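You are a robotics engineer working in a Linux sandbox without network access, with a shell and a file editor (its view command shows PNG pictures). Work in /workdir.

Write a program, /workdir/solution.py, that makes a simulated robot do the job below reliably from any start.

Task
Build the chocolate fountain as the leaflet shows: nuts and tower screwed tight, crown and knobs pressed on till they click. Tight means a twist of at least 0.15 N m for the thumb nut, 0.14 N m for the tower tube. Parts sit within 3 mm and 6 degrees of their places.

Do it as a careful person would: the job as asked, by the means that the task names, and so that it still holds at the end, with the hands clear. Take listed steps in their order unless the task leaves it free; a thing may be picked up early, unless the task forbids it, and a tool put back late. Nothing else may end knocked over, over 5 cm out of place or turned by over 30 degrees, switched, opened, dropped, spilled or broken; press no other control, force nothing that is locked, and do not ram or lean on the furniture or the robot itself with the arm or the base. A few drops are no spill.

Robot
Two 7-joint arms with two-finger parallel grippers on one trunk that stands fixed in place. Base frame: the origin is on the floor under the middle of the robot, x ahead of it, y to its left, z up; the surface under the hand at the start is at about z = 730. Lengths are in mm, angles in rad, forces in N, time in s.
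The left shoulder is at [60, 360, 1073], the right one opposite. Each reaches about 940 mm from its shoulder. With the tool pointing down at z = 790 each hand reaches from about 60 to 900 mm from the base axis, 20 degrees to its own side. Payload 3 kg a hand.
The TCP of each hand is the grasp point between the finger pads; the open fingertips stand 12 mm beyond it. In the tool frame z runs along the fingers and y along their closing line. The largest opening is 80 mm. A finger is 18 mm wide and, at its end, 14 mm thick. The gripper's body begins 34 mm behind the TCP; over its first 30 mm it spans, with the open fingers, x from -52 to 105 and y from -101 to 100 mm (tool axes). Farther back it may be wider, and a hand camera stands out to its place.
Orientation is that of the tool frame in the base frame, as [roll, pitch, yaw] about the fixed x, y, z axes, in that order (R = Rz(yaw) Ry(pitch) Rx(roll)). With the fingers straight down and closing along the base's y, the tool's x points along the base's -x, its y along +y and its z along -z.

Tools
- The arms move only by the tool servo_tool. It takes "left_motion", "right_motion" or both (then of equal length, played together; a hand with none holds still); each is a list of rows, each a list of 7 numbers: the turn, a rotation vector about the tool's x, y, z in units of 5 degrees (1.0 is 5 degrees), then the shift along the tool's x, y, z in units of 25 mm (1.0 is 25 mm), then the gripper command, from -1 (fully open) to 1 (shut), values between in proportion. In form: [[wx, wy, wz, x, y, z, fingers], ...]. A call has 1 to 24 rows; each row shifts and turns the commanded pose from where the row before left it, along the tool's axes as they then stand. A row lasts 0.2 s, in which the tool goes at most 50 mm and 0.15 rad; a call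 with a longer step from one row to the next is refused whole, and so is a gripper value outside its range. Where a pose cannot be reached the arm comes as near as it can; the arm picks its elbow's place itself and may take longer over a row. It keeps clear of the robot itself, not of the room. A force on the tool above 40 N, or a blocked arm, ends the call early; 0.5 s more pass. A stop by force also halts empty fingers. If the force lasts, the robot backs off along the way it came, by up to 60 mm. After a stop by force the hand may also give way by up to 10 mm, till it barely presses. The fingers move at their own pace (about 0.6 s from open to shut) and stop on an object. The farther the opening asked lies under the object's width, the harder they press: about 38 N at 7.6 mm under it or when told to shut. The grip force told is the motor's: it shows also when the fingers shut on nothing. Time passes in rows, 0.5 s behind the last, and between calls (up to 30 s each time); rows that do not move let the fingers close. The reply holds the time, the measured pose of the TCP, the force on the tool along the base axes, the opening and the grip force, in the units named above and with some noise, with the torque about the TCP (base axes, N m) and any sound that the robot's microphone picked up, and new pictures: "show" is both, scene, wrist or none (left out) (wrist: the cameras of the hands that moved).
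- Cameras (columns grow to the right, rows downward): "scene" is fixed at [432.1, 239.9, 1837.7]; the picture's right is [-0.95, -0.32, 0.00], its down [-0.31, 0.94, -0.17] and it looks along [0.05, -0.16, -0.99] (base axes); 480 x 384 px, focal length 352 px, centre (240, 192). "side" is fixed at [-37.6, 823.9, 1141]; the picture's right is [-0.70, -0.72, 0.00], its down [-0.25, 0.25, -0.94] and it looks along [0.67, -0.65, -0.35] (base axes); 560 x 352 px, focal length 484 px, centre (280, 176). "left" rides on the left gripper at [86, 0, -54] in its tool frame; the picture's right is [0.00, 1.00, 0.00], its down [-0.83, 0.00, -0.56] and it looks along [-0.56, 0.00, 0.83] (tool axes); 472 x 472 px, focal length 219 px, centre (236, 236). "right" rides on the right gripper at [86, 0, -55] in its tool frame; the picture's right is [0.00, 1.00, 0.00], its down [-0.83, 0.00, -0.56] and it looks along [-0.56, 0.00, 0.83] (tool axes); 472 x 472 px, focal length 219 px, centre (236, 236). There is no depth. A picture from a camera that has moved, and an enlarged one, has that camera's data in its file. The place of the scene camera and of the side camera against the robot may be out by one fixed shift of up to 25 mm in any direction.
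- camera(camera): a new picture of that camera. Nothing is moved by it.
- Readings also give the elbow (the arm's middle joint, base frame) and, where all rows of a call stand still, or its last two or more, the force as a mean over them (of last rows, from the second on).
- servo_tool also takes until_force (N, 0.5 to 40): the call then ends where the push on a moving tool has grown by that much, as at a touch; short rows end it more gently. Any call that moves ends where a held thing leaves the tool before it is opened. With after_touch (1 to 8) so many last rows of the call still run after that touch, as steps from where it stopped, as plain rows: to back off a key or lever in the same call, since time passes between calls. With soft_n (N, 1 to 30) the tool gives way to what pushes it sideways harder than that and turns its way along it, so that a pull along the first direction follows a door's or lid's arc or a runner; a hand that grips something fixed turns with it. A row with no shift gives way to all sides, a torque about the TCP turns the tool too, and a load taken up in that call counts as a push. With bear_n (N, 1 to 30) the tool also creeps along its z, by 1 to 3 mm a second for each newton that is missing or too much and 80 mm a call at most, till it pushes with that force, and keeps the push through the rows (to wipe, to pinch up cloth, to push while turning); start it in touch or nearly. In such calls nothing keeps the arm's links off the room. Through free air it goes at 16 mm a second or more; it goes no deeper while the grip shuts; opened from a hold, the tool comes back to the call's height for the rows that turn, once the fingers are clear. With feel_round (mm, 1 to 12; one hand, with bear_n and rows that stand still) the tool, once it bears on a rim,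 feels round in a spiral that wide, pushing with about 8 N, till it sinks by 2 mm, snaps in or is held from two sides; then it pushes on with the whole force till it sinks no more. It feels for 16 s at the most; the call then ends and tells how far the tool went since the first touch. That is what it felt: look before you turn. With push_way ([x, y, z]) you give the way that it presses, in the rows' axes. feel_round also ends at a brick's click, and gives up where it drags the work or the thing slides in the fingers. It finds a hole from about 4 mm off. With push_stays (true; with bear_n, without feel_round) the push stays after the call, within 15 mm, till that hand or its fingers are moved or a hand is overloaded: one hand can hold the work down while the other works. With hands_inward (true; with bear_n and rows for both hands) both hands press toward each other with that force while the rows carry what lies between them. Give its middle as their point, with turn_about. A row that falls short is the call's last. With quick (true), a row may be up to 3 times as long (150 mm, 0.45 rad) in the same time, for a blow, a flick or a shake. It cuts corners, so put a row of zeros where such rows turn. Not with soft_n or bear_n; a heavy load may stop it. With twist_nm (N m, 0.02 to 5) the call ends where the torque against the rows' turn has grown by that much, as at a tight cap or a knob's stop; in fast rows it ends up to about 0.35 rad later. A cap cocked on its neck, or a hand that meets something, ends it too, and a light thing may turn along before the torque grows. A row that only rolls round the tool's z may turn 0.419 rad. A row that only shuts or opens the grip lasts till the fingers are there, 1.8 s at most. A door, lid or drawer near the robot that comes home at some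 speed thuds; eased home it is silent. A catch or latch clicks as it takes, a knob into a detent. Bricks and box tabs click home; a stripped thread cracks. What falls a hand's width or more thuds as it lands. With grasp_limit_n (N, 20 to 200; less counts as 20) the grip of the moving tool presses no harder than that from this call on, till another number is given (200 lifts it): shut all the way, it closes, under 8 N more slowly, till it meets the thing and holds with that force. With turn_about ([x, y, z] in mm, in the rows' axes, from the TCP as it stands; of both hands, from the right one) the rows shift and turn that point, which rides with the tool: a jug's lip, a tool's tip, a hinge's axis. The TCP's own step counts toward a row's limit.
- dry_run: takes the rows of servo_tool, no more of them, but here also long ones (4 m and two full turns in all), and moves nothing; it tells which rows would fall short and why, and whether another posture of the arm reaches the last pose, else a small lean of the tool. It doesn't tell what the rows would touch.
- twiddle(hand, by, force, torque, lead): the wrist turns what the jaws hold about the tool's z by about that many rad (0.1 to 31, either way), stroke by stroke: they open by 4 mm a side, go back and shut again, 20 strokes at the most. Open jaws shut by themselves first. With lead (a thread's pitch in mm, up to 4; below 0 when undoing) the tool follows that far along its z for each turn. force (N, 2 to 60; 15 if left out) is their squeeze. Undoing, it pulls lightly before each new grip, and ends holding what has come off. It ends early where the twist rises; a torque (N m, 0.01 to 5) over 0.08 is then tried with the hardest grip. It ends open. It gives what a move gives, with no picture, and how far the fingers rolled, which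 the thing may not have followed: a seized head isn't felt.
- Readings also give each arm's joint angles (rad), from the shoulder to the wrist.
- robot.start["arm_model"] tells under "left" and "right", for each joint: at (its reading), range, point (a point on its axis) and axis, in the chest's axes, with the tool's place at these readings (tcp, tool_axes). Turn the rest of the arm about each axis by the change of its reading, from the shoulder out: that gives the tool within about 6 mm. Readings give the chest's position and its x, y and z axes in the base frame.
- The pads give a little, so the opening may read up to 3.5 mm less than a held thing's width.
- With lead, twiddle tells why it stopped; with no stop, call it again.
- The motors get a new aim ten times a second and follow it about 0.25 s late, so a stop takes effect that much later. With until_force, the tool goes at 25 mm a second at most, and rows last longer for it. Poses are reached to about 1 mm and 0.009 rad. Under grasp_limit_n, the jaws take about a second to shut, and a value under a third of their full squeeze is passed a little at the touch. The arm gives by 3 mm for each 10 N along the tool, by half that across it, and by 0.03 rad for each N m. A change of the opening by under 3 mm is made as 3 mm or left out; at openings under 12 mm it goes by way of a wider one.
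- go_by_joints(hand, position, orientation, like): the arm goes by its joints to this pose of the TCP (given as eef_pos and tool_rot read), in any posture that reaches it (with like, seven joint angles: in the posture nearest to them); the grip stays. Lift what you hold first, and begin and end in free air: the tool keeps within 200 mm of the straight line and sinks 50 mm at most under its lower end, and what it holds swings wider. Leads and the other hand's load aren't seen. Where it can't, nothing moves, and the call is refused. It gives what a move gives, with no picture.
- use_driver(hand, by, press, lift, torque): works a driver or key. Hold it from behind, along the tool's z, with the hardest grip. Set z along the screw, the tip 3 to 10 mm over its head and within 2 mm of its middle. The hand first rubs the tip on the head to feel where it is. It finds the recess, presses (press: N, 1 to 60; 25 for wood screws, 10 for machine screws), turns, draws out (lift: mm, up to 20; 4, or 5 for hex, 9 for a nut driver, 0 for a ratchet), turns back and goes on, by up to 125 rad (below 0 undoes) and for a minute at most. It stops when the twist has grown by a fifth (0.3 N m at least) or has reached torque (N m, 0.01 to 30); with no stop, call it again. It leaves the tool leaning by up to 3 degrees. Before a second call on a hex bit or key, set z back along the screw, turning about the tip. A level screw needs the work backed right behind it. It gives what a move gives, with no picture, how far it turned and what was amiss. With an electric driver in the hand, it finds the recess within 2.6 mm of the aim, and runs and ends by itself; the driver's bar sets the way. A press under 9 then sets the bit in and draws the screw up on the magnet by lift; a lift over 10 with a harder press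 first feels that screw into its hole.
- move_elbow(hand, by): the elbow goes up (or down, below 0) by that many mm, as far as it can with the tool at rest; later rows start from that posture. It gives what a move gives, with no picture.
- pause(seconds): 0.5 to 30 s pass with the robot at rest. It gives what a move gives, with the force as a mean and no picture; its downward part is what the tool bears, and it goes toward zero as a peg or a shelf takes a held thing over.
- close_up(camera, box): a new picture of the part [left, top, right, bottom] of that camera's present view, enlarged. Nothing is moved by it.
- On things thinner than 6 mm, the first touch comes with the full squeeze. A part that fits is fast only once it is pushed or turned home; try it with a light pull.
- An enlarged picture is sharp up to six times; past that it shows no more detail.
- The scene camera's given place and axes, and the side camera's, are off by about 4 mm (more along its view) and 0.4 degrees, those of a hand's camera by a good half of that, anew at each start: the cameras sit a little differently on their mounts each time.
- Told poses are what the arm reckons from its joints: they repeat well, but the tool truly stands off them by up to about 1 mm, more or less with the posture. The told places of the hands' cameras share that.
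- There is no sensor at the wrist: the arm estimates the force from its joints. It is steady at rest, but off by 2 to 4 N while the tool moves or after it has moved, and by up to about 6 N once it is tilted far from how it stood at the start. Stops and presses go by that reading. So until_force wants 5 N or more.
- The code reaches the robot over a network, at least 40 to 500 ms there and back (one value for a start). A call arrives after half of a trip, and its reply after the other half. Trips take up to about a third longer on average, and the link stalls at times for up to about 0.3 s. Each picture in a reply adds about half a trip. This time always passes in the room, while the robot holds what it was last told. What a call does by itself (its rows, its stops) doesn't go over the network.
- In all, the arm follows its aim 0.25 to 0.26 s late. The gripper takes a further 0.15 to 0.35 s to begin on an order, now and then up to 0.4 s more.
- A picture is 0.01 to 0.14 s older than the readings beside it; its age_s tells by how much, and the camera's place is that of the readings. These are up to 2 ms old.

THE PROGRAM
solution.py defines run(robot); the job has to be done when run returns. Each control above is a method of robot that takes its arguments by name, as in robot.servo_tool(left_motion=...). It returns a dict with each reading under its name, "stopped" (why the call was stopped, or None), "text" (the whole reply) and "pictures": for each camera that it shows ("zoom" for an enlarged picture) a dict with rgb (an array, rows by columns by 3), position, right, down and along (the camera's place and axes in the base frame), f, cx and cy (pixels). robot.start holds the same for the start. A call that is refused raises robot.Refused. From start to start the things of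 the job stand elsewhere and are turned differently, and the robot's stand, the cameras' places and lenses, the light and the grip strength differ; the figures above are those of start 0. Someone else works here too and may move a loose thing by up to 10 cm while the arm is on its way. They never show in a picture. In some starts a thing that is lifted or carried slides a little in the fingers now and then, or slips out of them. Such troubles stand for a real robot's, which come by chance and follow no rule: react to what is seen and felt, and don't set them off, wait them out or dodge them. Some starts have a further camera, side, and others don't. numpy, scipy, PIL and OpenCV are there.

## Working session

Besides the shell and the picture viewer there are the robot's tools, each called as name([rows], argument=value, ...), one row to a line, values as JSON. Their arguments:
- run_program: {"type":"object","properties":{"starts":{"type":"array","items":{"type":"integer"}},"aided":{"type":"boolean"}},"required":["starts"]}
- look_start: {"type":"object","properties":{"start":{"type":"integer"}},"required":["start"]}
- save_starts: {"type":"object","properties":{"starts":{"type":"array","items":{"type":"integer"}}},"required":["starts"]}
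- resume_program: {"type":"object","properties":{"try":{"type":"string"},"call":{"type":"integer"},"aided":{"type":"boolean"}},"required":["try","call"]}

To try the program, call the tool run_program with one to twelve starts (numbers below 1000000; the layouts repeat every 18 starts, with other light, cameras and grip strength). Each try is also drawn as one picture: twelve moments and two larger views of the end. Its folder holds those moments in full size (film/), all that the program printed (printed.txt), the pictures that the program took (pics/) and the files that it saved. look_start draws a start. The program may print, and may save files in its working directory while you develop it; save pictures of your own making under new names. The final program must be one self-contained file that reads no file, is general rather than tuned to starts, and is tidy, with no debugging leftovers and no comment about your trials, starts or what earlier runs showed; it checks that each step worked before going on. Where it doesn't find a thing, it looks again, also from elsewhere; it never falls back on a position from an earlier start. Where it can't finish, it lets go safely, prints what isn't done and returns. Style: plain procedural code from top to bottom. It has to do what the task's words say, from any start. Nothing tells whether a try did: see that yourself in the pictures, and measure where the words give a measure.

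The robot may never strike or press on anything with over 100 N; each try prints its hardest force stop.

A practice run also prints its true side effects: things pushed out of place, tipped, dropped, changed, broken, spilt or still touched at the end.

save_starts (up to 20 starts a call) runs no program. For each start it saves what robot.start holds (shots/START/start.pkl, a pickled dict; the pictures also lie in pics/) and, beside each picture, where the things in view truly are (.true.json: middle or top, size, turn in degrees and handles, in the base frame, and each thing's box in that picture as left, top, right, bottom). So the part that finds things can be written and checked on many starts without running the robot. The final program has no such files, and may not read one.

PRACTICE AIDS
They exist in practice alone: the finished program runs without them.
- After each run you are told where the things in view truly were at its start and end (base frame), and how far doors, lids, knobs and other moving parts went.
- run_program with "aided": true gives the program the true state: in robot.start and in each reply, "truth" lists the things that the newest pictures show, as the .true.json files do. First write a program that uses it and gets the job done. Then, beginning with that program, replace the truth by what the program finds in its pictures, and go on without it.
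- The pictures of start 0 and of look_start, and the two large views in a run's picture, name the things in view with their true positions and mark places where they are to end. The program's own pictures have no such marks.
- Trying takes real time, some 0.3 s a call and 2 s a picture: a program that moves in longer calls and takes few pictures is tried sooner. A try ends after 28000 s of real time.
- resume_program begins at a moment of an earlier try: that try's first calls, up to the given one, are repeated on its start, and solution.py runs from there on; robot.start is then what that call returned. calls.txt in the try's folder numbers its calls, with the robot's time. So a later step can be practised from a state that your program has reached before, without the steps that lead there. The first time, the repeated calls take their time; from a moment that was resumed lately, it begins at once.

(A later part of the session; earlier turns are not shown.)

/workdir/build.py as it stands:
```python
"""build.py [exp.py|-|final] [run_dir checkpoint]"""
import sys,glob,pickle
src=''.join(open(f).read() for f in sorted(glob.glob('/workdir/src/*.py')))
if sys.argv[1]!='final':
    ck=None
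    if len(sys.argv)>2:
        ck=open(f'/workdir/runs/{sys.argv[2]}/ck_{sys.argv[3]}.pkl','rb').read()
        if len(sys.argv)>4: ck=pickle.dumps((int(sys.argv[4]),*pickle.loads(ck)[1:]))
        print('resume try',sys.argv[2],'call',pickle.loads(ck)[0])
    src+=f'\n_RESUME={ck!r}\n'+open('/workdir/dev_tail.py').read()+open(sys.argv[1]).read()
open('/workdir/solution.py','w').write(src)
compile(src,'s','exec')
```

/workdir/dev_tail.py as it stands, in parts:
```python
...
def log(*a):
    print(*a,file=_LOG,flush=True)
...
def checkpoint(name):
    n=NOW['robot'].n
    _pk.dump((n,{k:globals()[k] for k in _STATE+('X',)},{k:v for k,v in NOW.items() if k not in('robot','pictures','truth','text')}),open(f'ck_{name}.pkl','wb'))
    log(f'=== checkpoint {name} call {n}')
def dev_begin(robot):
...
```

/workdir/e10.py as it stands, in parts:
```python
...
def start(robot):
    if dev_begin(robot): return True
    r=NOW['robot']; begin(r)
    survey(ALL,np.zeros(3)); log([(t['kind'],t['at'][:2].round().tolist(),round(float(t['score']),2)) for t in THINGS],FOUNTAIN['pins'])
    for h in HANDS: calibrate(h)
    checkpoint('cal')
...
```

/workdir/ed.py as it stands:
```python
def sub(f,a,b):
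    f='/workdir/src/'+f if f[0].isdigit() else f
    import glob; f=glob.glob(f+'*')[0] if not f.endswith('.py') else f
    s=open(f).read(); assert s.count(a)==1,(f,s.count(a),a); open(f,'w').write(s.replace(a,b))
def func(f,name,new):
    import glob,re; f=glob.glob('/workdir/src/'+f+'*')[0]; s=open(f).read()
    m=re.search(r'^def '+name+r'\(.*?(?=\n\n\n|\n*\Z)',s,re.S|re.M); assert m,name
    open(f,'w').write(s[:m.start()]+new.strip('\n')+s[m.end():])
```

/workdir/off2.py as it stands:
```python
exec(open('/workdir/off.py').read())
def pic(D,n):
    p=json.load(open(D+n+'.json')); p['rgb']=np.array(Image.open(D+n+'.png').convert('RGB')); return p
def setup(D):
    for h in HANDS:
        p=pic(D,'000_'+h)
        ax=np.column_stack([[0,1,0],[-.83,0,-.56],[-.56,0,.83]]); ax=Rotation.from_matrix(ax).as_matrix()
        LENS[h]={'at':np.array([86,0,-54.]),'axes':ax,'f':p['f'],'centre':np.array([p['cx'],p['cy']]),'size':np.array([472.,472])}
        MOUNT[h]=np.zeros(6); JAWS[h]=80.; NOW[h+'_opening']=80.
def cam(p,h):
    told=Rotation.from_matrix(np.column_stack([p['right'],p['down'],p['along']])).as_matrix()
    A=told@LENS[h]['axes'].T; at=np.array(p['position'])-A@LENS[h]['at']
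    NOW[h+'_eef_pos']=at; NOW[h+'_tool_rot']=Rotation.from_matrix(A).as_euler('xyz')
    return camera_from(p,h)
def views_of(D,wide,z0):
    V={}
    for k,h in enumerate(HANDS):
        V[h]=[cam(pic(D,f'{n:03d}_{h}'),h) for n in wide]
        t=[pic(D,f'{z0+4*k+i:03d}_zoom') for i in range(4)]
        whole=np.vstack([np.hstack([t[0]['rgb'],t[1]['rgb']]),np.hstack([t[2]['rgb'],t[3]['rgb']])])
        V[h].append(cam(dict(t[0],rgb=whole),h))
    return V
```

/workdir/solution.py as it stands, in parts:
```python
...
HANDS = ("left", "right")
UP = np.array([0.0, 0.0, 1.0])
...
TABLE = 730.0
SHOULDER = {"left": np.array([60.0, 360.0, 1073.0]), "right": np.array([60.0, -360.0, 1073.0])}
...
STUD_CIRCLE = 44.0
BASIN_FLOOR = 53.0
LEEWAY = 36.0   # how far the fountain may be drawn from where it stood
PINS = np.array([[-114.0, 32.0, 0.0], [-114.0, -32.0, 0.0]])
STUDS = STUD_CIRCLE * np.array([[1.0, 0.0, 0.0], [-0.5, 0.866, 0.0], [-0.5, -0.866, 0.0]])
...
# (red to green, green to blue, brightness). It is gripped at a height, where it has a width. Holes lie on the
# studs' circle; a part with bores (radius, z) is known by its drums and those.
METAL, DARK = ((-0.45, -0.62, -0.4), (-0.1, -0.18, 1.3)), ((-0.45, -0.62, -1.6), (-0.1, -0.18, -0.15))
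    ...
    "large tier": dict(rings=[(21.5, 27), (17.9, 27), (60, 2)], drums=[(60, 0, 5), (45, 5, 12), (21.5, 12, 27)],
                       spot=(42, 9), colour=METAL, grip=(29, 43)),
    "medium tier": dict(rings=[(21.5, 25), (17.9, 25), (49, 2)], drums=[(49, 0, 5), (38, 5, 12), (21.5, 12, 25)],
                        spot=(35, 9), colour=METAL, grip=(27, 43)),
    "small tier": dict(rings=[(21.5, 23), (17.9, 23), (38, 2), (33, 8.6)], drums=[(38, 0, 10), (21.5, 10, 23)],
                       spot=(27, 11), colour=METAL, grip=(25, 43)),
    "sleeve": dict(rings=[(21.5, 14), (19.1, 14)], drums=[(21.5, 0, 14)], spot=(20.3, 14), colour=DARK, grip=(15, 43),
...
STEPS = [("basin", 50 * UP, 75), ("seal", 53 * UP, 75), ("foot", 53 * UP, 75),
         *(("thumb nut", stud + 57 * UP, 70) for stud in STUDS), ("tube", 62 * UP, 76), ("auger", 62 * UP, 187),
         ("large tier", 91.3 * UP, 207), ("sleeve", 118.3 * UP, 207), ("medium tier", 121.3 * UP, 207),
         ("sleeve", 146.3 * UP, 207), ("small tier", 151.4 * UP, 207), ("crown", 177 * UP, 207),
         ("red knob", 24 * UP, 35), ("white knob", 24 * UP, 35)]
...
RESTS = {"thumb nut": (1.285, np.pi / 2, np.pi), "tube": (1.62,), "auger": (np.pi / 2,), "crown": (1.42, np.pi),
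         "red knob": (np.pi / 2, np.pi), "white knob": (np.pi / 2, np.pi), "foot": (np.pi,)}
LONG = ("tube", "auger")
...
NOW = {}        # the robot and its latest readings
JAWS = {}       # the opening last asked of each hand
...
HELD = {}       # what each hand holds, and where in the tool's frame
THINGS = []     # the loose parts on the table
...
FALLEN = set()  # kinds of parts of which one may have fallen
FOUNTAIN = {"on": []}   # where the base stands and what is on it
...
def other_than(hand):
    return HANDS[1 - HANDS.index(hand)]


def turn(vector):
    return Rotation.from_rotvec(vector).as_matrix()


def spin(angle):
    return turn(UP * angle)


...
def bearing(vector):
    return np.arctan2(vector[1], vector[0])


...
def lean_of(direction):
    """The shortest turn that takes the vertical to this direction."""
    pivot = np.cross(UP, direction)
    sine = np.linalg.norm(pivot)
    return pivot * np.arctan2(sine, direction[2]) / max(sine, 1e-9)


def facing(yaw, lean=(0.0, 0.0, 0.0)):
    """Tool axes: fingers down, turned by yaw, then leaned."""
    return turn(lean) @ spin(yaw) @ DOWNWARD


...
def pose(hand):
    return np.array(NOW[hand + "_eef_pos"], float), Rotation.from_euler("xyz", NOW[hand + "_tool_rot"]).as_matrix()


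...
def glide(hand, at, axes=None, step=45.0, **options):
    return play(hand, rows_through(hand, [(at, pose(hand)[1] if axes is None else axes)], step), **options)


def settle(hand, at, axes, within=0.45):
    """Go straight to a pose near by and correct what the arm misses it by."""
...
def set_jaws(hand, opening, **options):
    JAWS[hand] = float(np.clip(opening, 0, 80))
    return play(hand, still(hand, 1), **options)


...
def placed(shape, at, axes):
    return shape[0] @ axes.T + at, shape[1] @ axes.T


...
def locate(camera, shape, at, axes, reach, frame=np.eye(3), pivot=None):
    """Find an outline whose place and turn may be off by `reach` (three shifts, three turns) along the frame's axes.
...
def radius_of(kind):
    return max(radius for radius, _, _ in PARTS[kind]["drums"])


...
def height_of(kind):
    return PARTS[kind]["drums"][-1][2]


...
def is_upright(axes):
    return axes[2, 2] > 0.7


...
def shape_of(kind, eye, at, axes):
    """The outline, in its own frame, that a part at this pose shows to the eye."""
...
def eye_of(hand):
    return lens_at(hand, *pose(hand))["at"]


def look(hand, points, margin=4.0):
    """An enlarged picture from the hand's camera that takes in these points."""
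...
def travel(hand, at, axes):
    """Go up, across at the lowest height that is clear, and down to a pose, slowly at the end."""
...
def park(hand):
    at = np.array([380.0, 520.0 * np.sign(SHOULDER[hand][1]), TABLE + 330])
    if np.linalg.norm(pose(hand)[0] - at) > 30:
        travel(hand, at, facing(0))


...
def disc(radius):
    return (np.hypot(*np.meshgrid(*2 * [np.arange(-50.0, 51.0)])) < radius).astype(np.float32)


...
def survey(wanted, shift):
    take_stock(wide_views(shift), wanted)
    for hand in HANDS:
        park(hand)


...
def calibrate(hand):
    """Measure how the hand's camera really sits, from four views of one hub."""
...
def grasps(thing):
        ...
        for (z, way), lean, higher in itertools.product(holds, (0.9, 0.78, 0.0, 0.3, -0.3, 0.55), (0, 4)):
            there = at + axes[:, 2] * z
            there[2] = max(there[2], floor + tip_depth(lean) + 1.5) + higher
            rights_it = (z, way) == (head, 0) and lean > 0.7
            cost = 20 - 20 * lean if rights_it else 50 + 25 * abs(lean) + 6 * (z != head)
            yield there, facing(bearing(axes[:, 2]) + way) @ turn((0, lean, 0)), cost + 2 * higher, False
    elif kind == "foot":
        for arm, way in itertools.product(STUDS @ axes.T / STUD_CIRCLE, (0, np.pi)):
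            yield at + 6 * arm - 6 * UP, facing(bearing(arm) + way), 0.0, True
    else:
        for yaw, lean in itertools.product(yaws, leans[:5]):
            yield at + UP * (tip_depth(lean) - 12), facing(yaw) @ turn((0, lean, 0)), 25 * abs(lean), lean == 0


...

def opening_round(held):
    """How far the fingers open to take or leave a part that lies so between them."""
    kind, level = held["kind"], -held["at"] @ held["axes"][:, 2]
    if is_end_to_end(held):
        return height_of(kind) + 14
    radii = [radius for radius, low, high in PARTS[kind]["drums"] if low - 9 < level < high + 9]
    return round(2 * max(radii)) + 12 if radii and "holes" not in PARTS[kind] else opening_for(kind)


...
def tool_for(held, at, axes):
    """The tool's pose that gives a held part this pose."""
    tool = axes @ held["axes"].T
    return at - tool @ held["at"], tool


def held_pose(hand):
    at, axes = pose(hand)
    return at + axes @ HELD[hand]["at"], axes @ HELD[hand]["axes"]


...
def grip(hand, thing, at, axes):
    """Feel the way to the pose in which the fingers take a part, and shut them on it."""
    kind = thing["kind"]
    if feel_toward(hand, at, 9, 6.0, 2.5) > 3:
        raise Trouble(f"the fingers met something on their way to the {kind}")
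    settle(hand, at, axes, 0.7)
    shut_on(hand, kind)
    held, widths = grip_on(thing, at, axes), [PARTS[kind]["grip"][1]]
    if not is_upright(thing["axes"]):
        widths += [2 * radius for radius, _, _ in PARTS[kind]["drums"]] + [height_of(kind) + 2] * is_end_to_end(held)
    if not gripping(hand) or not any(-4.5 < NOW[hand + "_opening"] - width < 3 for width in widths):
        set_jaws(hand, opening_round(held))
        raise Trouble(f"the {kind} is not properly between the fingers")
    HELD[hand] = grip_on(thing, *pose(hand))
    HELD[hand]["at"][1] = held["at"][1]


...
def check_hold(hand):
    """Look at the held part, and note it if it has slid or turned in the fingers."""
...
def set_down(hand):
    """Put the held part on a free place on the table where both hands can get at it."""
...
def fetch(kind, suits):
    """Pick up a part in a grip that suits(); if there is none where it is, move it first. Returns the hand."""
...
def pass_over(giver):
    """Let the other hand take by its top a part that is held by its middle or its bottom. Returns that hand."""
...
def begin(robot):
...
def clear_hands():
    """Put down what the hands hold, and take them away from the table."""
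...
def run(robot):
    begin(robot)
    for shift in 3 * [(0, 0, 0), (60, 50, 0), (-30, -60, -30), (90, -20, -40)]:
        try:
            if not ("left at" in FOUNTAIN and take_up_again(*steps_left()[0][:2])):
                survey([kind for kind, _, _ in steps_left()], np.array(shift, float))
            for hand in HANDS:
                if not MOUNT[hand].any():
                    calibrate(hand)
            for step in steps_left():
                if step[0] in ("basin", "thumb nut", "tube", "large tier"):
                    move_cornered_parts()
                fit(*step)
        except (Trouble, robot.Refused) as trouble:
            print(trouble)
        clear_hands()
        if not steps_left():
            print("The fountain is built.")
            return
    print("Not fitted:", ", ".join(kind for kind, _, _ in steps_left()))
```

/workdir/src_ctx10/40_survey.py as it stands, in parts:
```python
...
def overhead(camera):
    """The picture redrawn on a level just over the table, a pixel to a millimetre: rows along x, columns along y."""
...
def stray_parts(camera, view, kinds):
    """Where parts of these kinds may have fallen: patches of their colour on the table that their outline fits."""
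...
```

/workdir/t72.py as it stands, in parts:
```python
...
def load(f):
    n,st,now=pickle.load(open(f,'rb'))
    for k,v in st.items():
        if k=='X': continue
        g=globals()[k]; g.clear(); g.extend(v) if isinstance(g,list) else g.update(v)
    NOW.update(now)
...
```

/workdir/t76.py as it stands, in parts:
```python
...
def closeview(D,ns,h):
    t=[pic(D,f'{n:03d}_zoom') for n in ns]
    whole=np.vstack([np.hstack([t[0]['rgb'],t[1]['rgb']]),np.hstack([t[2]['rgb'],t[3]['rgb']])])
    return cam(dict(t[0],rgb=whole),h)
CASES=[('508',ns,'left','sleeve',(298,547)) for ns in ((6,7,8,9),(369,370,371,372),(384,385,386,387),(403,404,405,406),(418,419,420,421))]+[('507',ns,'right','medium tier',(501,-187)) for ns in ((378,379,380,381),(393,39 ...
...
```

View /workdir/v.png

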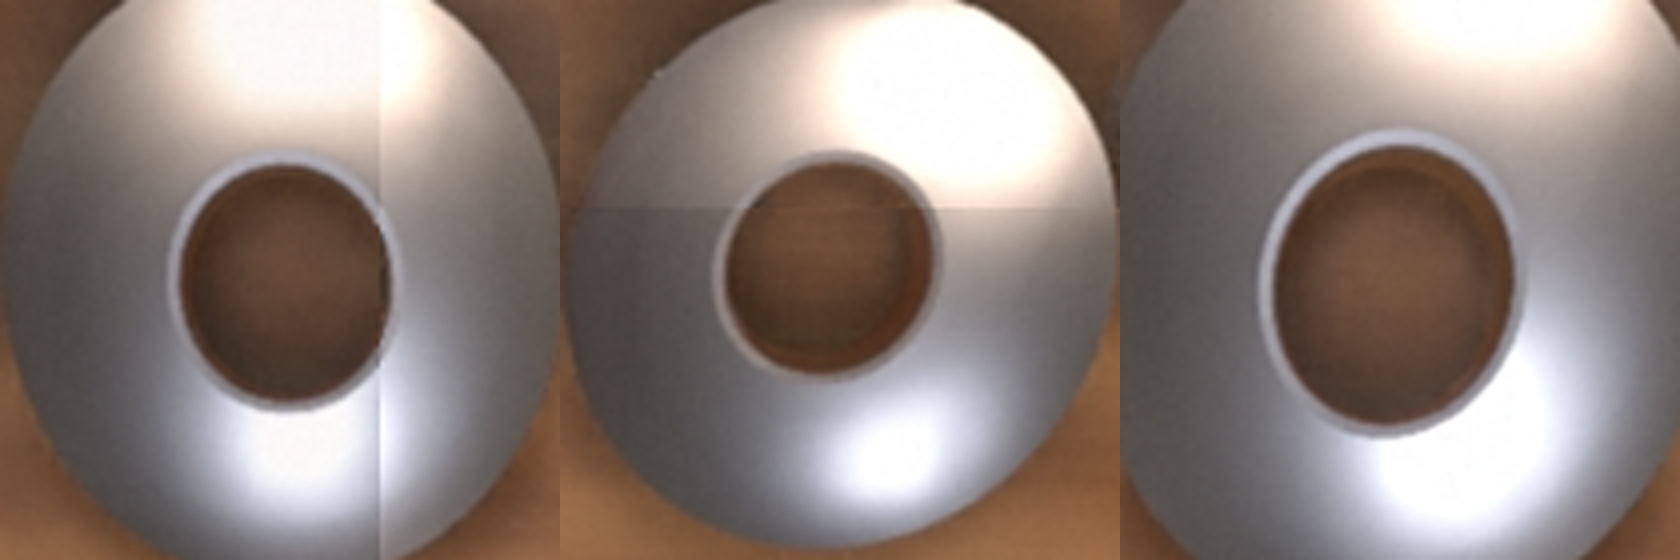

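```bash
cd /workdir; cp -r src src_057; cat > p81.py <<'E'
from ed import *
sub('00','''                       spot=(42, 9), colour=METAL, grip=(29, 43)),''','''                       spot=(42, 9), colour=METAL, grip=(29, 43), under=dict(rings=[(60, 0), (19.1, 13)])),''')
sub('00','''                        spot=(35, 9), colour=METAL, grip=(27, 43)),''','''                        spot=(35, 9), colour=METAL, grip=(27, 43), under=dict(rings=[(49, 0), (19.1, 11)])),''')
sub('00','''                       spot=(27, 11), colour=METAL, grip=(25, 43)),''','''                       spot=(27, 11), colour=METAL, grip=(25, 43), under=dict(rings=[(38, 0), (19.1, 9)])),''')
sub('00','''"white knob": (np.pi / 2, np.pi), "foot": (np.pi,)}''','''"white knob": (np.pi / 2, np.pi), "foot": (np.pi,),
         "large tier": (np.pi,), "medium tier": (np.pi,), "small tier": (np.pi,)}''')
sub('00','''BASIN_FLOOR = 53.0
''','''BASIN_FLOOR = 53.0
IN_BORE = 16.0  # how far from a tier's middle a finger's pad meets the wall of its bore
''')
sub('00','''# studs' circle; a part with bores (radius, z) is known by its drums and those.''','''# studs' circle; a part with bores (radius, z) is known by its drums and those. Some look different from under.''')
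sub('40','np.arange(-50.0, 51.0)','np.arange(-85.0, 86.0)')
sub('50','''            yield at + 6 * arm - 6 * UP, facing(bearing(arm) + way), 0.0, True
''','''            yield at + 6 * arm - 6 * UP, facing(bearing(arm) + way), 0.0, True
    elif kind.endswith("tier"):
        for tool, side in itertools.product(map(facing, yaws), (-1, 1)):
            yield at + side * tool[:, 1] * (radius_of(kind) + IN_BORE) / 2 + (15 - height_of(kind)) * UP, tool, 0.0, True
''')
sub('50','''def opening_round(held):''','''def is_by_the_bore(held):
    """Whether this is a tier that is taken from beneath, with one finger in its bore and one on its rim."""
    return held["kind"].endswith("tier") and is_upright(held["axes"])


def opening_round(held):''')
sub('50','''        return height_of(kind) + 14
''','''        return height_of(kind) + 14
    if is_by_the_bore(held):
        return radius_of(kind) - IN_BORE + 14
''')
sub('50','''    if not is_upright(thing["axes"]):
        widths +=''','''    if is_by_the_bore(held):
        widths = [radius_of(kind) - IN_BORE]
    elif not is_upright(thing["axes"]):
        widths +=''')
sub('60','''3 * [(0, 0, 0), (60, 50, 0), (-30, -60, -30), (90, -20, -40)]:''','''3 * [(0, 0, 0), (-70, 80, 0), (60, 50, 0), (-70, -80, -20), (90, -20, -40)]:''')
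E
python3 p81.py; python3 build.py final; awk 'length>120' solution.py; cp solution.py final_058.py
cat > e20.py <<'E'
exec_src=None
import traceback
_pu=pick_up
def pick_up(h,thing,at,axes):
    log('   pick',thing['kind'],h,at,thing['at'],thing['axes'][:,2]); return _pu(h,thing,at,axes)
def flip(kind):
    thing=[t for t in THINGS if t['kind']==kind][0]
    giver=fetch(kind,lambda h,held:True); taker=other_than(giver)
    side=np.sign(SHOULDER[taker][1]); lean=side*np.array([np.pi/2,0,0])
    ga,ta=facing(0,-lean),facing(side*np.pi/2,lean)
    travel(giver,*tool_for(HELD[giver],np.array([480.,0,TABLE+280]),ga@np.diag([-1.,1,-1])@spin(np.arctan2(*(HELD[giver]['axes']@np.array([1.,0,0]))[1::-1])*0)) if 0 else (np.array([480.,0,TABLE+280]),ga))
    check_hold(giver); at,axes=held_pose(giver)
    ta=ta@turn(lean_of(axes[:,2]@ta))
    tcp=at+axes[:,2]*(height_of(kind)-17)+ta[:,1]*(radius_of(kind)+IN_BORE)/2
    JAWS[taker]=radius_of(kind)-IN_BORE+16
    travel(taker,tcp-50*ta[:,2],ta)
    shape=shape_of(kind,eye_of(taker),at,axes); camera=look(taker,placed(shape,at,axes)[0],8)
    a2,x2,share=locate(camera,shape,at,axes,(5,5,2,.05,.05,.05),axes)
    if share>0.4: tcp=tcp+a2-at; at,axes=a2,x2
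    settle(taker,tcp-30*ta[:,2],ta,1.0)
    grip(taker,{'kind':kind,'at':at,'axes':axes},tcp,ta)
    set_jaws(giver,NOW[giver+'_opening']+24); del HELD[giver]
    glide(giver,pose(giver)[0]-70*ga[:,2],step=25.0); park(giver)
    check_hold(taker); t=set_down(taker); log('-- flipped',t['at'],t['axes'][:,2]); THINGS.pop(); FALLEN.add(kind)
    checkpoint('flipped')
def run(robot):
    dev_begin(robot); NOW['sounds']=''; begin(NOW['robot'])
    kinds=[k for k,_,_ in STEPS]
    survey(kinds,np.zeros(3))
    kind=min((t for t in THINGS if t['kind'].endswith('tier')),key=lambda t:0)['kind']
    x=FOUNTAIN['at']; log('base',x)
    kind=['large tier','medium tier','small tier'][PICK(robot)]
    log('KIND',kind)
    try:
        for h in HANDS: calibrate(h)
        flip(kind); clear_hands()
        for shift in [(-70,80,0),(-70,-80,-20)]:
            survey(kinds,np.array(shift,float))
            log('SURVEY',[(t['kind'],t['at'].round().tolist(),round(float(t['score']),2)) for t in THINGS],'MISSING',[k for k in set(kinds) if kinds.count(k)>sum(t['kind']==k for t in THINGS)])
            if any(t['kind']==kind for t in THINGS): break
        hand=fetch(kind,lambda h,held:True); checkpoint('taken')
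        hand=pass_over(hand); check_hold(hand); log('HELD',HELD[hand]); set_down(hand)
    except Exception: log(traceback.format_exc()[-1200:])
    log('END',NOW['t'])
    raise RuntimeError('dev stop')
def PICK(robot):
    import os,re
    m=re.search(r'start(\d+)',os.getcwd())
    if m: return int(m.group(1))%3
    return int(sum(robot.start['pictures']['left']['rgb'].ravel()[:997].astype(int)))%3
E
python3 build.py e20.py; python3 - <<'E'
import pickle,glob
for s in range(0,18):
    try:
        st=pickle.load(open(f'/workdir/shots/{s}/start.pkl','rb')); print(s,int(sum(st['pictures']['left']['rgb'].ravel()[:997].astype(int)))%3,end=' | ')
    except Exception as e: print(s,'-',end=' | ')
E
nproc
```

```text
            yield at + side * tool[:, 1] * (radius_of(kind) + IN_BORE) / 2 + (15 - height_of(kind)) * UP, tool, 0.0, True
0 0 | 1 2 | 2 1 | 3 2 | 4 1 | 5 2 | 6 0 | 7 1 | 8 2 | 9 0 | 10 0 | 11 2 | 12 0 | 13 2 | 14 1 | 15 2 | 16 0 | 17 0 | 2
```

```bash
cd /workdir; cat > t81.py <<'E'
exec(open('t76.py').read().split("if __name__")[0])
D='runs/057_start507/pics/'; setup(D)
import time
for s,ns,h,kind,at in CASES[5:]:
    t0=time.time(); c=closeview(D,ns,h); v=overhead(c)
    print(sorted([(round(float(t['score']),2),t['at'].round().tolist(),round(float(t['axes'][2,2]))) for t in stray_parts(c,v,[kind])],reverse=True)[:4],time.time()-t0,flush=True)
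E
timeout 100 python3 t81.py
```

```text
[(0.99, [501.0, -187.0, 755.0], -1), (0.53, [476.0, -379.0, 730.0], 1), (0.26, [452.0, -27.0, 755.0], -1), (0.25, [445.0, -31.0, 730.0], 1)] 12.336247682571411
[(1.13, [502.0, -186.0, 755.0], -1), (0.54, [477.0, -379.0, 730.0], 1), (0.25, [451.0, -33.0, 730.0], 1), (0.24, [478.0, -130.0, 755.0], -1)] 9.949904441833496
[(1.01, [501.0, -187.0, 755.0], -1), (0.56, [476.0, -378.0, 730.0], 1), (0.23, [479.0, -131.0, 730.0], 1), (0.21, [496.0, -255.0, 755.0], -1)] 9.665115356445312
```

run_program(starts=[0,1,2])

```text
start 0: the program crashed; ended at 117 s after 46 calls; force stops 0; side effects: fountain large is still touched; picture: runs/058_start0/film.png
truly, at the start (base frame, mm): fountain base middle [639.0, 150.0, 767.0], turned -93.0 degrees; fountain basin middle [546.0, 359.0, 746.0], turned -90.0 degrees; shaft seal middle [808.0, 211.0, 734.0], turned -132.0 degrees; tower foot middle [747.0, 308.0, 741.0], turned -159.0 degrees; auger middle [700.0, -89.0, 814.0], turned -97.0 degrees; large tier middle [717.0, 490.0, 743.0], turned -103.0 degrees; spacer sleeve middle [448.0, 507.0, 737.0], turned 115.0 degrees; medium tier middle [731.0, -229.0, 742.0], turned 170.0 degrees; spacer sleeve middle [581.0, 494.0, 737.0], turned 118.0 degrees; small tier middle [483.0, -222.0, 741.0], turned 45.0 degrees; thumb nut middle [491.0, 191.0, 745.0], turned 139.0 degrees; thumb nut middle [482.0, 239.0, 745.0], turned 177.0 degrees; thumb nut middle [485.0, -94.0, 745.0], turned 112.0 degrees; tower tube middle [563.0, -50.0, 750.0], turned 117.0 degrees; crown middle [447.0, -18.0, 745.0], turned -8.0 degrees; heat knob middle [490.0, 59.0, 739.0], turned 150.0 degrees
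truly, at the end (base frame, mm): fountain base middle [639.0, 150.0, 767.0], turned -93.0 degrees; fountain basin middle [546.0, 359.0, 746.0], turned -90.0 degrees; shaft seal middle [808.0, 211.0, 734.0], turned -132.0 degrees; tower foot middle [747.0, 308.0, 741.0], turned -159.0 degrees; auger middle [700.0, -89.0, 814.0], turned -97.0 degrees; large tier middle [478.0, 15.0, 1009.0], turned -179.0 degrees; spacer sleeve middle [448.0, 507.0, 737.0], turned 115.0 degrees; medium tier middle [731.0, -229.0, 742.0], turned 170.0 degrees; spacer sleeve middle [581.0, 494.0, 737.0], turned 118.0 degrees; small tier middle [483.0, -222.0, 741.0], turned 45.0 degrees; thumb nut middle [491.0, 191.0, 745.0], turned 139.0 degrees; thumb nut middle [482.0, 239.0, 745.0], turned 177.0 degrees; thumb nut middle [485.0, -94.0, 745.0], turned 112.0 degrees; tower tube middle [563.0, -50.0, 750.0], turned 117.0 degrees; crown middle [447.0, -18.0, 745.0], turned -8.0 degrees; heat knob middle [490.0, 59.0, 739.0], turned 150.0 degrees
Traceback (most recent call last):
  File "solution.py", line 1995, in run
    raise RuntimeError('dev stop')
RuntimeError: dev stop

start 1: the program crashed; ended at 98 s after 44 calls; force stops 0; side effects: fountain medium is still touched; picture: runs/058_start1/film.png
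truly, at the start (base frame, mm): fountain base middle [689.0, -69.0, 767.0], turned -82.0 degrees; fountain basin middle [549.0, 199.0, 746.0], turned -87.0 degrees; shaft seal middle [515.0, -78.0, 734.0], turned 11.0 degrees; tower foot middle [821.0, 89.0, 741.0], turned 0.0 degrees; auger middle [836.0, -295.0, 814.0], turned -69.0 degrees; large tier middle [842.0, 248.0, 743.0], turned 13.0 degrees; spacer sleeve middle [509.0, 340.0, 737.0], turned -60.0 degrees; medium tier middle [853.0, -415.0, 742.0], turned -153.0 degrees; spacer sleeve middle [670.0, 336.0, 737.0], turned -91.0 degrees; small tier middle [589.0, -257.0, 741.0], turned -112.0 degrees; thumb nut middle [548.0, -378.0, 745.0], turned -27.0 degrees; thumb nut middle [733.0, -206.0, 745.0], turned -22.0 degrees; thumb nut middle [719.0, -481.0, 745.0], turned 96.0 degrees; tower tube middle [654.0, -466.0, 750.0], turned -164.0 degrees; crown middle [725.0, -344.0, 745.0], turned 175.0 degrees; heat knob middle [842.0, -116.0, 739.0], turned -162.0 degrees
truly, at the end (base frame, mm): fountain base middle [689.0, -69.0, 767.0], turned -82.0 degrees; fountain basin middle [549.0, 199.0, 746.0], turned -87.0 degrees; shaft seal middle [515.0, -78.0, 734.0], turned 11.0 degrees; tower foot middle [821.0, 89.0, 741.0], turned 0.0 degrees; auger middle [836.0, -295.0, 814.0], turned -69.0 degrees; large tier middle [842.0, 248.0, 743.0], turned 13.0 degrees; spacer sleeve middle [509.0, 340.0, 737.0], turned -60.0 degrees; medium tier middle [476.0, -15.0, 1010.0], turned 163.0 degrees; spacer sleeve middle [670.0, 336.0, 737.0], turned -91.0 degrees; small tier middle [589.0, -257.0, 741.0], turned -112.0 degrees; thumb nut middle [548.0, -378.0, 745.0], turned -27.0 degrees; thumb nut middle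 [733.0, -206.0, 745.0], turned -22.0 degrees; thumb nut middle [719.0, -481.0, 745.0], turned 96.0 degrees; tower tube middle [654.0, -466.0, 750.0], turned -164.0 degrees; crown middle [725.0, -344.0, 745.0], turned 175.0 degrees; heat knob middle [842.0, -116.0, 739.0], turned -162.0 degrees
Traceback (most recent call last):
  File "solution.py", line 1995, in run
    raise RuntimeError('dev stop')
RuntimeError: dev stop

start 2: the program crashed; ended at 99 s after 44 calls; force stops 0; side effects: fountain small is still touched; picture: runs/058_start2/film.png
truly, at the start (base frame, mm): fountain base middle [615.0, 40.0, 767.0], turned -100.0 degrees; fountain basin middle [496.0, 259.0, 746.0], turned -90.0 degrees; shaft seal middle [440.0, -63.0, 734.0], turned -67.0 degrees; tower foot middle [688.0, 240.0, 741.0], turned 68.0 degrees; auger middle [640.0, -191.0, 814.0], turned -77.0 degrees; large tier middle [746.0, 422.0, 743.0], turned 102.0 degrees; spacer sleeve middle [461.0, 399.0, 737.0], turned 167.0 degrees; medium tier middle [530.0, -321.0, 742.0], turned -35.0 degrees; spacer sleeve middle [388.0, 442.0, 737.0], turned -84.0 degrees; small tier middle [511.0, -147.0, 741.0], turned -69.0 degrees; thumb nut middle [452.0, 2.0, 745.0], turned 120.0 degrees; thumb nut middle [457.0, 61.0, 745.0], turned -161.0 degrees; thumb nut middle [389.0, -192.0, 745.0], turned 171.0 degrees; tower tube middle [847.0, -170.0, 750.0], turned -1.0 degrees; crown middle [777.0, -257.0, 745.0], turned 114.0 degrees; heat knob middle [407.0, -317.0, 739.0], turned 49.0 degrees
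truly, at the end (base frame, mm): fountain base middle [615.0, 40.0, 767.0], turned -100.0 degrees; fountain basin middle [496.0, 259.0, 746.0], turned -90.0 degrees; shaft seal middle [440.0, -63.0, 734.0], turned -67.0 degrees; tower foot middle [688.0, 240.0, 741.0], turned 68.0 degrees; auger middle [640.0, -191.0, 814.0], turned -77.0 degrees; large tier middle [746.0, 422.0, 743.0], turned 102.0 degrees; spacer sleeve middle [461.0, 399.0, 737.0], turned 167.0 degrees; medium tier middle [530.0, -321.0, 742.0], turned -35.0 degrees; spacer sleeve middle [388.0, 442.0, 737.0], turned -84.0 degrees; small tier middle [482.0, -14.0, 1010.0], turned 180.0 degrees; thumb nut middle [452.0, 2.0, 745.0], turned 120.0 degrees; thumb nut middle [457.0, 61.0, 745.0], turned -161.0 degrees; thumb nut middle [389.0, -192.0, 745.0], turned 171.0 degrees; tower tube middle [847.0, -170.0, 750.0], turned -1.0 degrees; crown middle [777.0, -257.0, 745.0], turned 114.0 degrees; heat knob middle [407.0, -317.0, 739.0], turned 49.0 degrees
Traceback (most recent call last):
  File "solution.py", line 1995, in run
    raise RuntimeError('dev stop')
RuntimeError: dev stop
```

```bash
cd /workdir; for s in 0 1 2; do echo == $s; tail -n 22 runs/058_start$s/log.txt | cut -c1-330; done
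```

```text
== 0
#38 servo left=5 t99 [718.8 489.5 781.8] F[-0.3 -0.4 -0.5] M[ 0.14  0.07 -0.04] o55.1 g0.0 j[ 0.3  0.9 -0.6] 
#39 servo left=4 until_force=9 t100 [716.7 490.1 758.5] F[-1.2  0.2  1.2] M[-0.13  0.   -0.06] o55.1 g0.0 j[ 0.3  0.9 -0.5] 
#40 servo left=3 t102 [718.  489.5 758.7] F[-2.4  0.4  0.8] M[-0.17 -0.27 -0.28] o55.1 g0.1 j[ 0.3  0.9 -0.5] 
#41 servo left=1 t104 [717.9 489.6 759.1] F[-1.4 -0.4  0.9] M[-0.1  -0.12 -0.31] o41.2 g37.7 j[ 0.3  0.9 -0.5] 
#42 servo left=3 t105 [717.7 489.5 799.5] F[-0.9 -0.4 -1.6] M[-0.11  0.01 -0.23] o41.2 g37.7 j[ 0.3  0.9 -0.6] 
#43 servo left=16 t109 [ 478.6    0.4 1008.9] F[ 1.1  2.1 -4. ] M[0.51 0.47 0.23] o41.2 g38.1 j[ 1.7  1.3 -1.2] 
    loc [ 478.95   28.99 1008.22] moved [ 0.72 -0.48 -0.64] tilt [90.1   0.28] dyaw -0.0 share 0.59
    loc [ 478.39   28.43 1007.91] moved [ 0.15 -1.04 -0.95] tilt [89.99  0.26] dyaw -0.0 share 0.84
#45 servo right=24 t113 [ 423.8 -333.3 1040.8] F[ 2.3 -0.7 -0.1] M[-0.02  0.18 -0.21] o60.1 g0.1 j[-0.2 -0.5  0.5] right hand out of reach, approached as far as the arm can: row 12 (row 12: the arm would meet the other arm; short by 4.0 mm and 0.035 rad)
#46 servo right=15 t116 [ 537.  -293.5 1189.9] F[ 1.1 -0.5  0.7] M[ 0.02  0.19 -0.1 ] o60.1 g0.1 j[-0.1  0.2  0.4] 
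Traceback (most recent call last):
  File "solution.py", line 1986, in run
    flip(kind); clear_hands()
    ~~~~^^^^^^
  File "solution.py", line 1966, in flip
    travel(taker,tcp-50*ta[:,2],ta)
    ~~~~~~^^^^^^^^^^^^^^^^^^^^^^^^^
  File "solution.py", line 785, in travel
    raise Trouble(f"the {hand} hand did not get where it was sent")
<run_path>.Trouble: the right hand did not get where it was sent

END 116.4
== 1
   pick medium tier right [ 853.01 -414.16  759.16] [ 853.01 -414.16  730.04] [-0. -0.  1.]
#37 servo right=6 t84 [ 853.6 -414.4  778.9] F[ 1.8 -0.2  0.3] M[-0.02  0.15 -0.01] o55.0 g0.1 j[-0.2  1.1  0.1] 
#38 servo right=4 until_force=9 t85 [ 852.9 -414.1  758.9] F[1.2 0.  0.9] M[0.03 0.03 0.05] o55.0 g0.0 j[-0.2  1.1  0.1] 
#39 servo right=1 t87 [ 852.9 -414.3  758.9] F[ 1.7 -0.1  1. ] M[-0.01  0.08  0.06] o42.0 g41.2 j[-0.2  1.1  0.1] 
#40 servo right=3 t88 [ 852.6 -414.   799.2] F[-0.2 -0.4 -0.1] M[-0.02 -0.08  0.  ] o42.0 g42.1 j[-0.2  1.   0.1] 
#41 servo right=18 t93 [ 480.8    0.8 1009.7] F[0.9 1.9 2.8] M[ 0.52 -0.2   0.38] o42.0 g42.3 j[ 1.2  0.9 -0.3] 
    loc [ 472.94  -26.73 1009.28] moved [ 0.47  0.1  -0.29] tilt [-85.94  26.45] dyaw -0.0 share 0.5
    loc [ 472.57  -26.35 1008.55] moved [ 0.1   0.48 -1.02] tilt [-85.24  26.54] dyaw -0.2 share 0.58
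#43 servo left=24 t97 [ 395.4  335.6 1043.5] F[ 0.7 -1.3 -2.2] M[0.2  0.09 0.2 ] o49.0 g0.0 j[ 0.8 -0.7 -0.4] left hand out of reach, approached as far as the arm can: row 13 (row 13: the arm would meet the other arm; short by 9.0 mm and 0.087 rad)
#44 servo left=17 t98 [ 397.6  335.2 1045.9] F[ 1.  -1.3 -3.9] M[0.28 0.05 0.11] o49.0 g0.0 j[ 0.8 -0.7 -0.4] left hand out of reach, approached as far as the arm can: row 1 (row 1: the arm would meet the other arm; short by 12.0 mm and 0.105 rad)
Traceback (most recent call last):
  File "solution.py", line 1986, in run
    flip(kind); clear_hands()
    ~~~~^^^^^^
  File "solution.py", line 1966, in flip
    travel(taker,tcp-50*ta[:,2],ta)
    ~~~~~~^^^^^^^^^^^^^^^^^^^^^^^^^
  File "solution.py", line 785, in travel
    raise Trouble(f"the {hand} hand did not get where it was sent")
<run_path>.Trouble: the left hand did not get where it was sent

END 97.6
== 2
   pick small tier right [ 510.19 -147.08  755.  ] [ 510.19 -147.08  730.  ] [-0. -0.  1.]
#37 servo right=4 t85 [ 509.9 -146.9  776.8] F[-0.4  0.3 -1.2] M[ 0.08  0.05 -0.07] o55.1 g0.1 j[0.  0.5 0.3] 
#38 servo right=4 until_force=9 t86 [ 510.4 -147.1  755.1] F[ 1.6  0.5 -0.8] M[ 0.16  0.08 -0.05] o55.1 g0.0 j[0.1 0.5 0.3] 
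#39 servo right=1 t88 [ 510.3 -147.3  754.9] F[ 1.4  0.6 -0.8] M[ 0.15  0.04 -0.05] o42.0 g25.9 j[0.1 0.5 0.3] 
#40 servo right=3 t90 [ 510.5 -146.3  795.2] F[-0.9  0.5 -1.9] M[ 0.06 -0.02 -0.18] o42.0 g26.0 j[-0.   0.4  0.4] 
#41 servo right=20 t95 [ 481.5   -0.5 1010.3] F[-0.9  1.3  1.6] M[ 0.37 -0.06 -0.04] o41.8 g26.0 j[ 1.   0.9 -0.1] 
    loc [ 481.89  -25.45 1009.52] moved [ 0.21 -0.06 -0.75] tilt [-89.73   0.25] dyaw -0.0 share 0.76
    loc [ 481.85  -25.46 1009.45] moved [ 0.17 -0.06 -0.82] tilt [-89.82   0.33] dyaw -0.1 share 0.76
#43 servo left=24 t98 [ 402.9  339.4 1044.6] F[-0.9  0.2  0.8] M[0.01 0.03 0.07] o37.7 g0.1 j[ 0.6 -0.6 -0.3] left hand out of reach, approached as far as the arm can: row 12 (row 12: the arm would meet the other arm; short by 10.0 mm and 0.087 rad)
#44 servo left=15 t99 [ 406.3  338.8 1048. ] F[-0.8  0.4  0.9] M[-0.18 -0.01  0.11] o37.7 g0.2 j[ 0.6 -0.5 -0.3] left hand out of reach, approached as far as the arm can: row 1 (row 1: the arm would meet the other arm; short by 11.0 mm and 0.087 rad)
Traceback (most recent call last):
  File "solution.py", line 1986, in run
    flip(kind); clear_hands()
    ~~~~^^^^^^
  File "solution.py", line 1966, in flip
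    travel(taker,tcp-50*ta[:,2],ta)
    ~~~~~~^^^^^^^^^^^^^^^^^^^^^^^^^
  File "solution.py", line 785, in travel
    raise Trouble(f"the {hand} hand did not get where it was sent")
<run_path>.Trouble: the left hand did not get where it was sent

END 99.3
```

```bash
cd /workdir; python3 - <<'E'
from ed import *
sub('50','''            yield at + side * tool[:, 1] * (radius_of(kind) + IN_BORE) / 2 + (15 - height_of(kind)) * UP, tool, 0.0, True
''','''            between = side * tool[:, 1] * (radius_of(kind) + IN_BORE) / 2
            yield at + between + UP * (15 - height_of(kind)), tool, 0.0, True
''')
sub('/workdir/e20.py','side=np.sign(SHOULDER[taker][1])','side=np.sign(SHOULDER[giver][1])')
E
python3 build.py final; awk 'length>120' solution.py; cp solution.py final_058.py; python3 build.py e20.py
```

```text
(no output)
```

run_program(starts=[0,1,2])

```text
start 0: the program crashed; ended at 126 s after 50 calls; force stops 0; side effects: fountain large is still touched; picture: runs/059_start0/film.png
truly, at the start (base frame, mm): fountain base middle [639.0, 150.0, 767.0], turned -93.0 degrees; fountain basin middle [546.0, 359.0, 746.0], turned -90.0 degrees; shaft seal middle [808.0, 211.0, 734.0], turned -132.0 degrees; tower foot middle [747.0, 308.0, 741.0], turned -159.0 degrees; auger middle [700.0, -89.0, 814.0], turned -97.0 degrees; large tier middle [717.0, 490.0, 743.0], turned -103.0 degrees; spacer sleeve middle [448.0, 507.0, 737.0], turned 115.0 degrees; medium tier middle [731.0, -229.0, 742.0], turned 170.0 degrees; spacer sleeve middle [581.0, 494.0, 737.0], turned 118.0 degrees; small tier middle [483.0, -222.0, 741.0], turned 45.0 degrees; thumb nut middle [491.0, 191.0, 745.0], turned 139.0 degrees; thumb nut middle [482.0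, 239.0, 745.0], turned 177.0 degrees; thumb nut middle [485.0, -94.0, 745.0], turned 112.0 degrees; tower tube middle [563.0, -50.0, 750.0], turned 117.0 degrees; crown middle [447.0, -18.0, 745.0], turned -8.0 degrees; heat knob middle [490.0, 59.0, 739.0], turned 150.0 degrees
truly, at the end (base frame, mm): fountain base middle [639.0, 150.0, 767.0], turned -93.0 degrees; fountain basin middle [546.0, 359.0, 746.0], turned -90.0 degrees; shaft seal middle [808.0, 211.0, 734.0], turned -132.0 degrees; tower foot middle [747.0, 308.0, 741.0], turned -159.0 degrees; auger middle [700.0, -89.0, 814.0], turned -97.0 degrees; large tier middle [478.0, -16.0, 1008.0], turned -168.0 degrees; spacer sleeve middle [448.0, 507.0, 737.0], turned 115.0 degrees; medium tier middle [731.0, -229.0, 742.0], turned 170.0 degrees; spacer sleeve middle [581.0, 494.0, 737.0], turned 118.0 degrees; small tier middle [483.0, -222.0, 741.0], turned 45.0 degrees; thumb nut middle [491.0, 191.0, 745.0], turned 139.0 degrees; thumb nut middle [482.0, 239.0, 745.0], turned 177.0 degrees; thumb nut middle [485.0, -94.0, 745.0], turned 112.0 degrees; tower tube middle [563.0, -50.0, 750.0], turned 117.0 degrees; crown middle [447.0, -18.0, 745.0], turned -8.0 degrees; heat knob middle [490.0, 59.0, 739.0], turned 150.0 degrees
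Traceback (most recent call last):
  File "solution.py", line 1996, in run
    raise RuntimeError('dev stop')
RuntimeError: dev stop

start 1: the program crashed; ended at 219 s after 88 calls; force stops 0; side effects: fountain medium on the floor; picture: runs/059_start1/film.png
truly, at the start (base frame, mm): fountain base middle [689.0, -69.0, 767.0], turned -82.0 degrees; fountain basin middle [549.0, 199.0, 746.0], turned -87.0 degrees; shaft seal middle [515.0, -78.0, 734.0], turned 11.0 degrees; tower foot middle [821.0, 89.0, 741.0], turned 0.0 degrees; auger middle [836.0, -295.0, 814.0], turned -69.0 degrees; large tier middle [842.0, 248.0, 743.0], turned 13.0 degrees; spacer sleeve middle [509.0, 340.0, 737.0], turned -60.0 degrees; medium tier middle [853.0, -415.0, 742.0], turned -153.0 degrees; spacer sleeve middle [670.0, 336.0, 737.0], turned -91.0 degrees; small tier middle [589.0, -257.0, 741.0], turned -112.0 degrees; thumb nut middle [548.0, -378.0, 745.0], turned -27.0 degrees; thumb nut middle [733.0, -206.0, 745.0], turned -22.0 degrees; thumb nut middle [719.0, -481.0, 745.0], turned 96.0 degrees; tower tube middle [654.0, -466.0, 750.0], turned -164.0 degrees; crown middle [725.0, -344.0, 745.0], turned 175.0 degrees; heat knob middle [842.0, -116.0, 739.0], turned -162.0 degrees
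truly, at the end (base frame, mm): fountain base middle [689.0, -69.0, 767.0], turned -82.0 degrees; fountain basin middle [549.0, 199.0, 746.0], turned -87.0 degrees; shaft seal middle [515.0, -78.0, 734.0], turned 11.0 degrees; tower foot middle [821.0, 89.0, 741.0], turned 0.0 degrees; auger middle [836.0, -295.0, 814.0], turned -69.0 degrees; large tier middle [842.0, 248.0, 743.0], turned 13.0 degrees; spacer sleeve middle [509.0, 340.0, 737.0], turned -60.0 degrees; medium tier middle [179.0, -668.0, 12.0], turned 112.0 degrees; spacer sleeve middle [670.0, 336.0, 737.0], turned -91.0 degrees; small tier middle [589.0, -257.0, 741.0], turned -112.0 degrees; thumb nut middle [548.0, -378.0, 745.0], turned -27.0 degrees; thumb nut middle [733.0, -206.0, 745.0], turned -22.0 degrees; thumb nut middle [719.0, -481.0, 745.0], turned 96.0 degrees; tower tube middle [654.0, -466.0, 750.0], turned -164.0 degrees; crown middle [725.0, -344.0, 745.0], turned 175.0 degrees; heat knob middle [842.0, -116.0, 739.0], turned -162.0 degrees
Traceback (most recent call last):
  File "solution.py", line 1996, in run
    raise RuntimeError('dev stop')
RuntimeError: dev stop

start 2: the program crashed; ended at 165 s after 279 calls; force stops 0; side effects: fountain small is still touched; picture: runs/059_start2/film.png
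truly, at the start (base frame, mm): fountain base middle [615.0, 40.0, 767.0], turned -100.0 degrees; fountain basin middle [496.0, 259.0, 746.0], turned -90.0 degrees; shaft seal middle [440.0, -63.0, 734.0], turned -67.0 degrees; tower foot middle [688.0, 240.0, 741.0], turned 68.0 degrees; auger middle [640.0, -191.0, 814.0], turned -77.0 degrees; large tier middle [746.0, 422.0, 743.0], turned 102.0 degrees; spacer sleeve middle [461.0, 399.0, 737.0], turned 167.0 degrees; medium tier middle [530.0, -321.0, 742.0], turned -35.0 degrees; spacer sleeve middle [388.0, 442.0, 737.0], turned -84.0 degrees; small tier middle [511.0, -147.0, 741.0], turned -69.0 degrees; thumb nut middle [452.0, 2.0, 745.0], turned 120.0 degrees; thumb nut middle [457.0, 61.0, 745.0], turned -161.0 degrees; thumb nut middle [389.0, -192.0, 745.0], turned 171.0 degrees; tower tube middle [847.0, -170.0, 750.0], turned -1.0 degrees; crown middle [777.0, -257.0, 745.0], turned 114.0 degrees; heat knob middle [407.0, -317.0, 739.0], turned 49.0 degrees
truly, at the end (base frame, mm): fountain base middle [615.0, 40.0, 767.0], turned -100.0 degrees; fountain basin middle [496.0, 259.0, 746.0], turned -90.0 degrees; shaft seal middle [440.0, -63.0, 734.0], turned -67.0 degrees; tower foot middle [688.0, 240.0, 741.0], turned 68.0 degrees; auger middle [640.0, -191.0, 814.0], turned -77.0 degrees; large tier middle [746.0, 422.0, 743.0], turned 102.0 degrees; spacer sleeve middle [461.0, 399.0, 737.0], turned 167.0 degrees; medium tier middle [530.0, -321.0, 742.0], turned -35.0 degrees; spacer sleeve middle [388.0, 442.0, 737.0], turned -84.0 degrees; small tier middle [514.0, -94.0, 753.0], turned -116.0 degrees; thumb nut middle [452.0, 2.0, 745.0], turned 120.0 degrees; thumb nut middle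 [457.0, 61.0, 745.0], turned -161.0 degrees; thumb nut middle [389.0, -192.0, 745.0], turned 171.0 degrees; tower tube middle [847.0, -170.0, 750.0], turned -1.0 degrees; crown middle [777.0, -257.0, 745.0], turned 114.0 degrees; heat knob middle [407.0, -317.0, 739.0], turned 49.0 degrees
Traceback (most recent call last):
  File "solution.py", line 1996, in run
    raise RuntimeError('dev stop')
RuntimeError: dev stop
```

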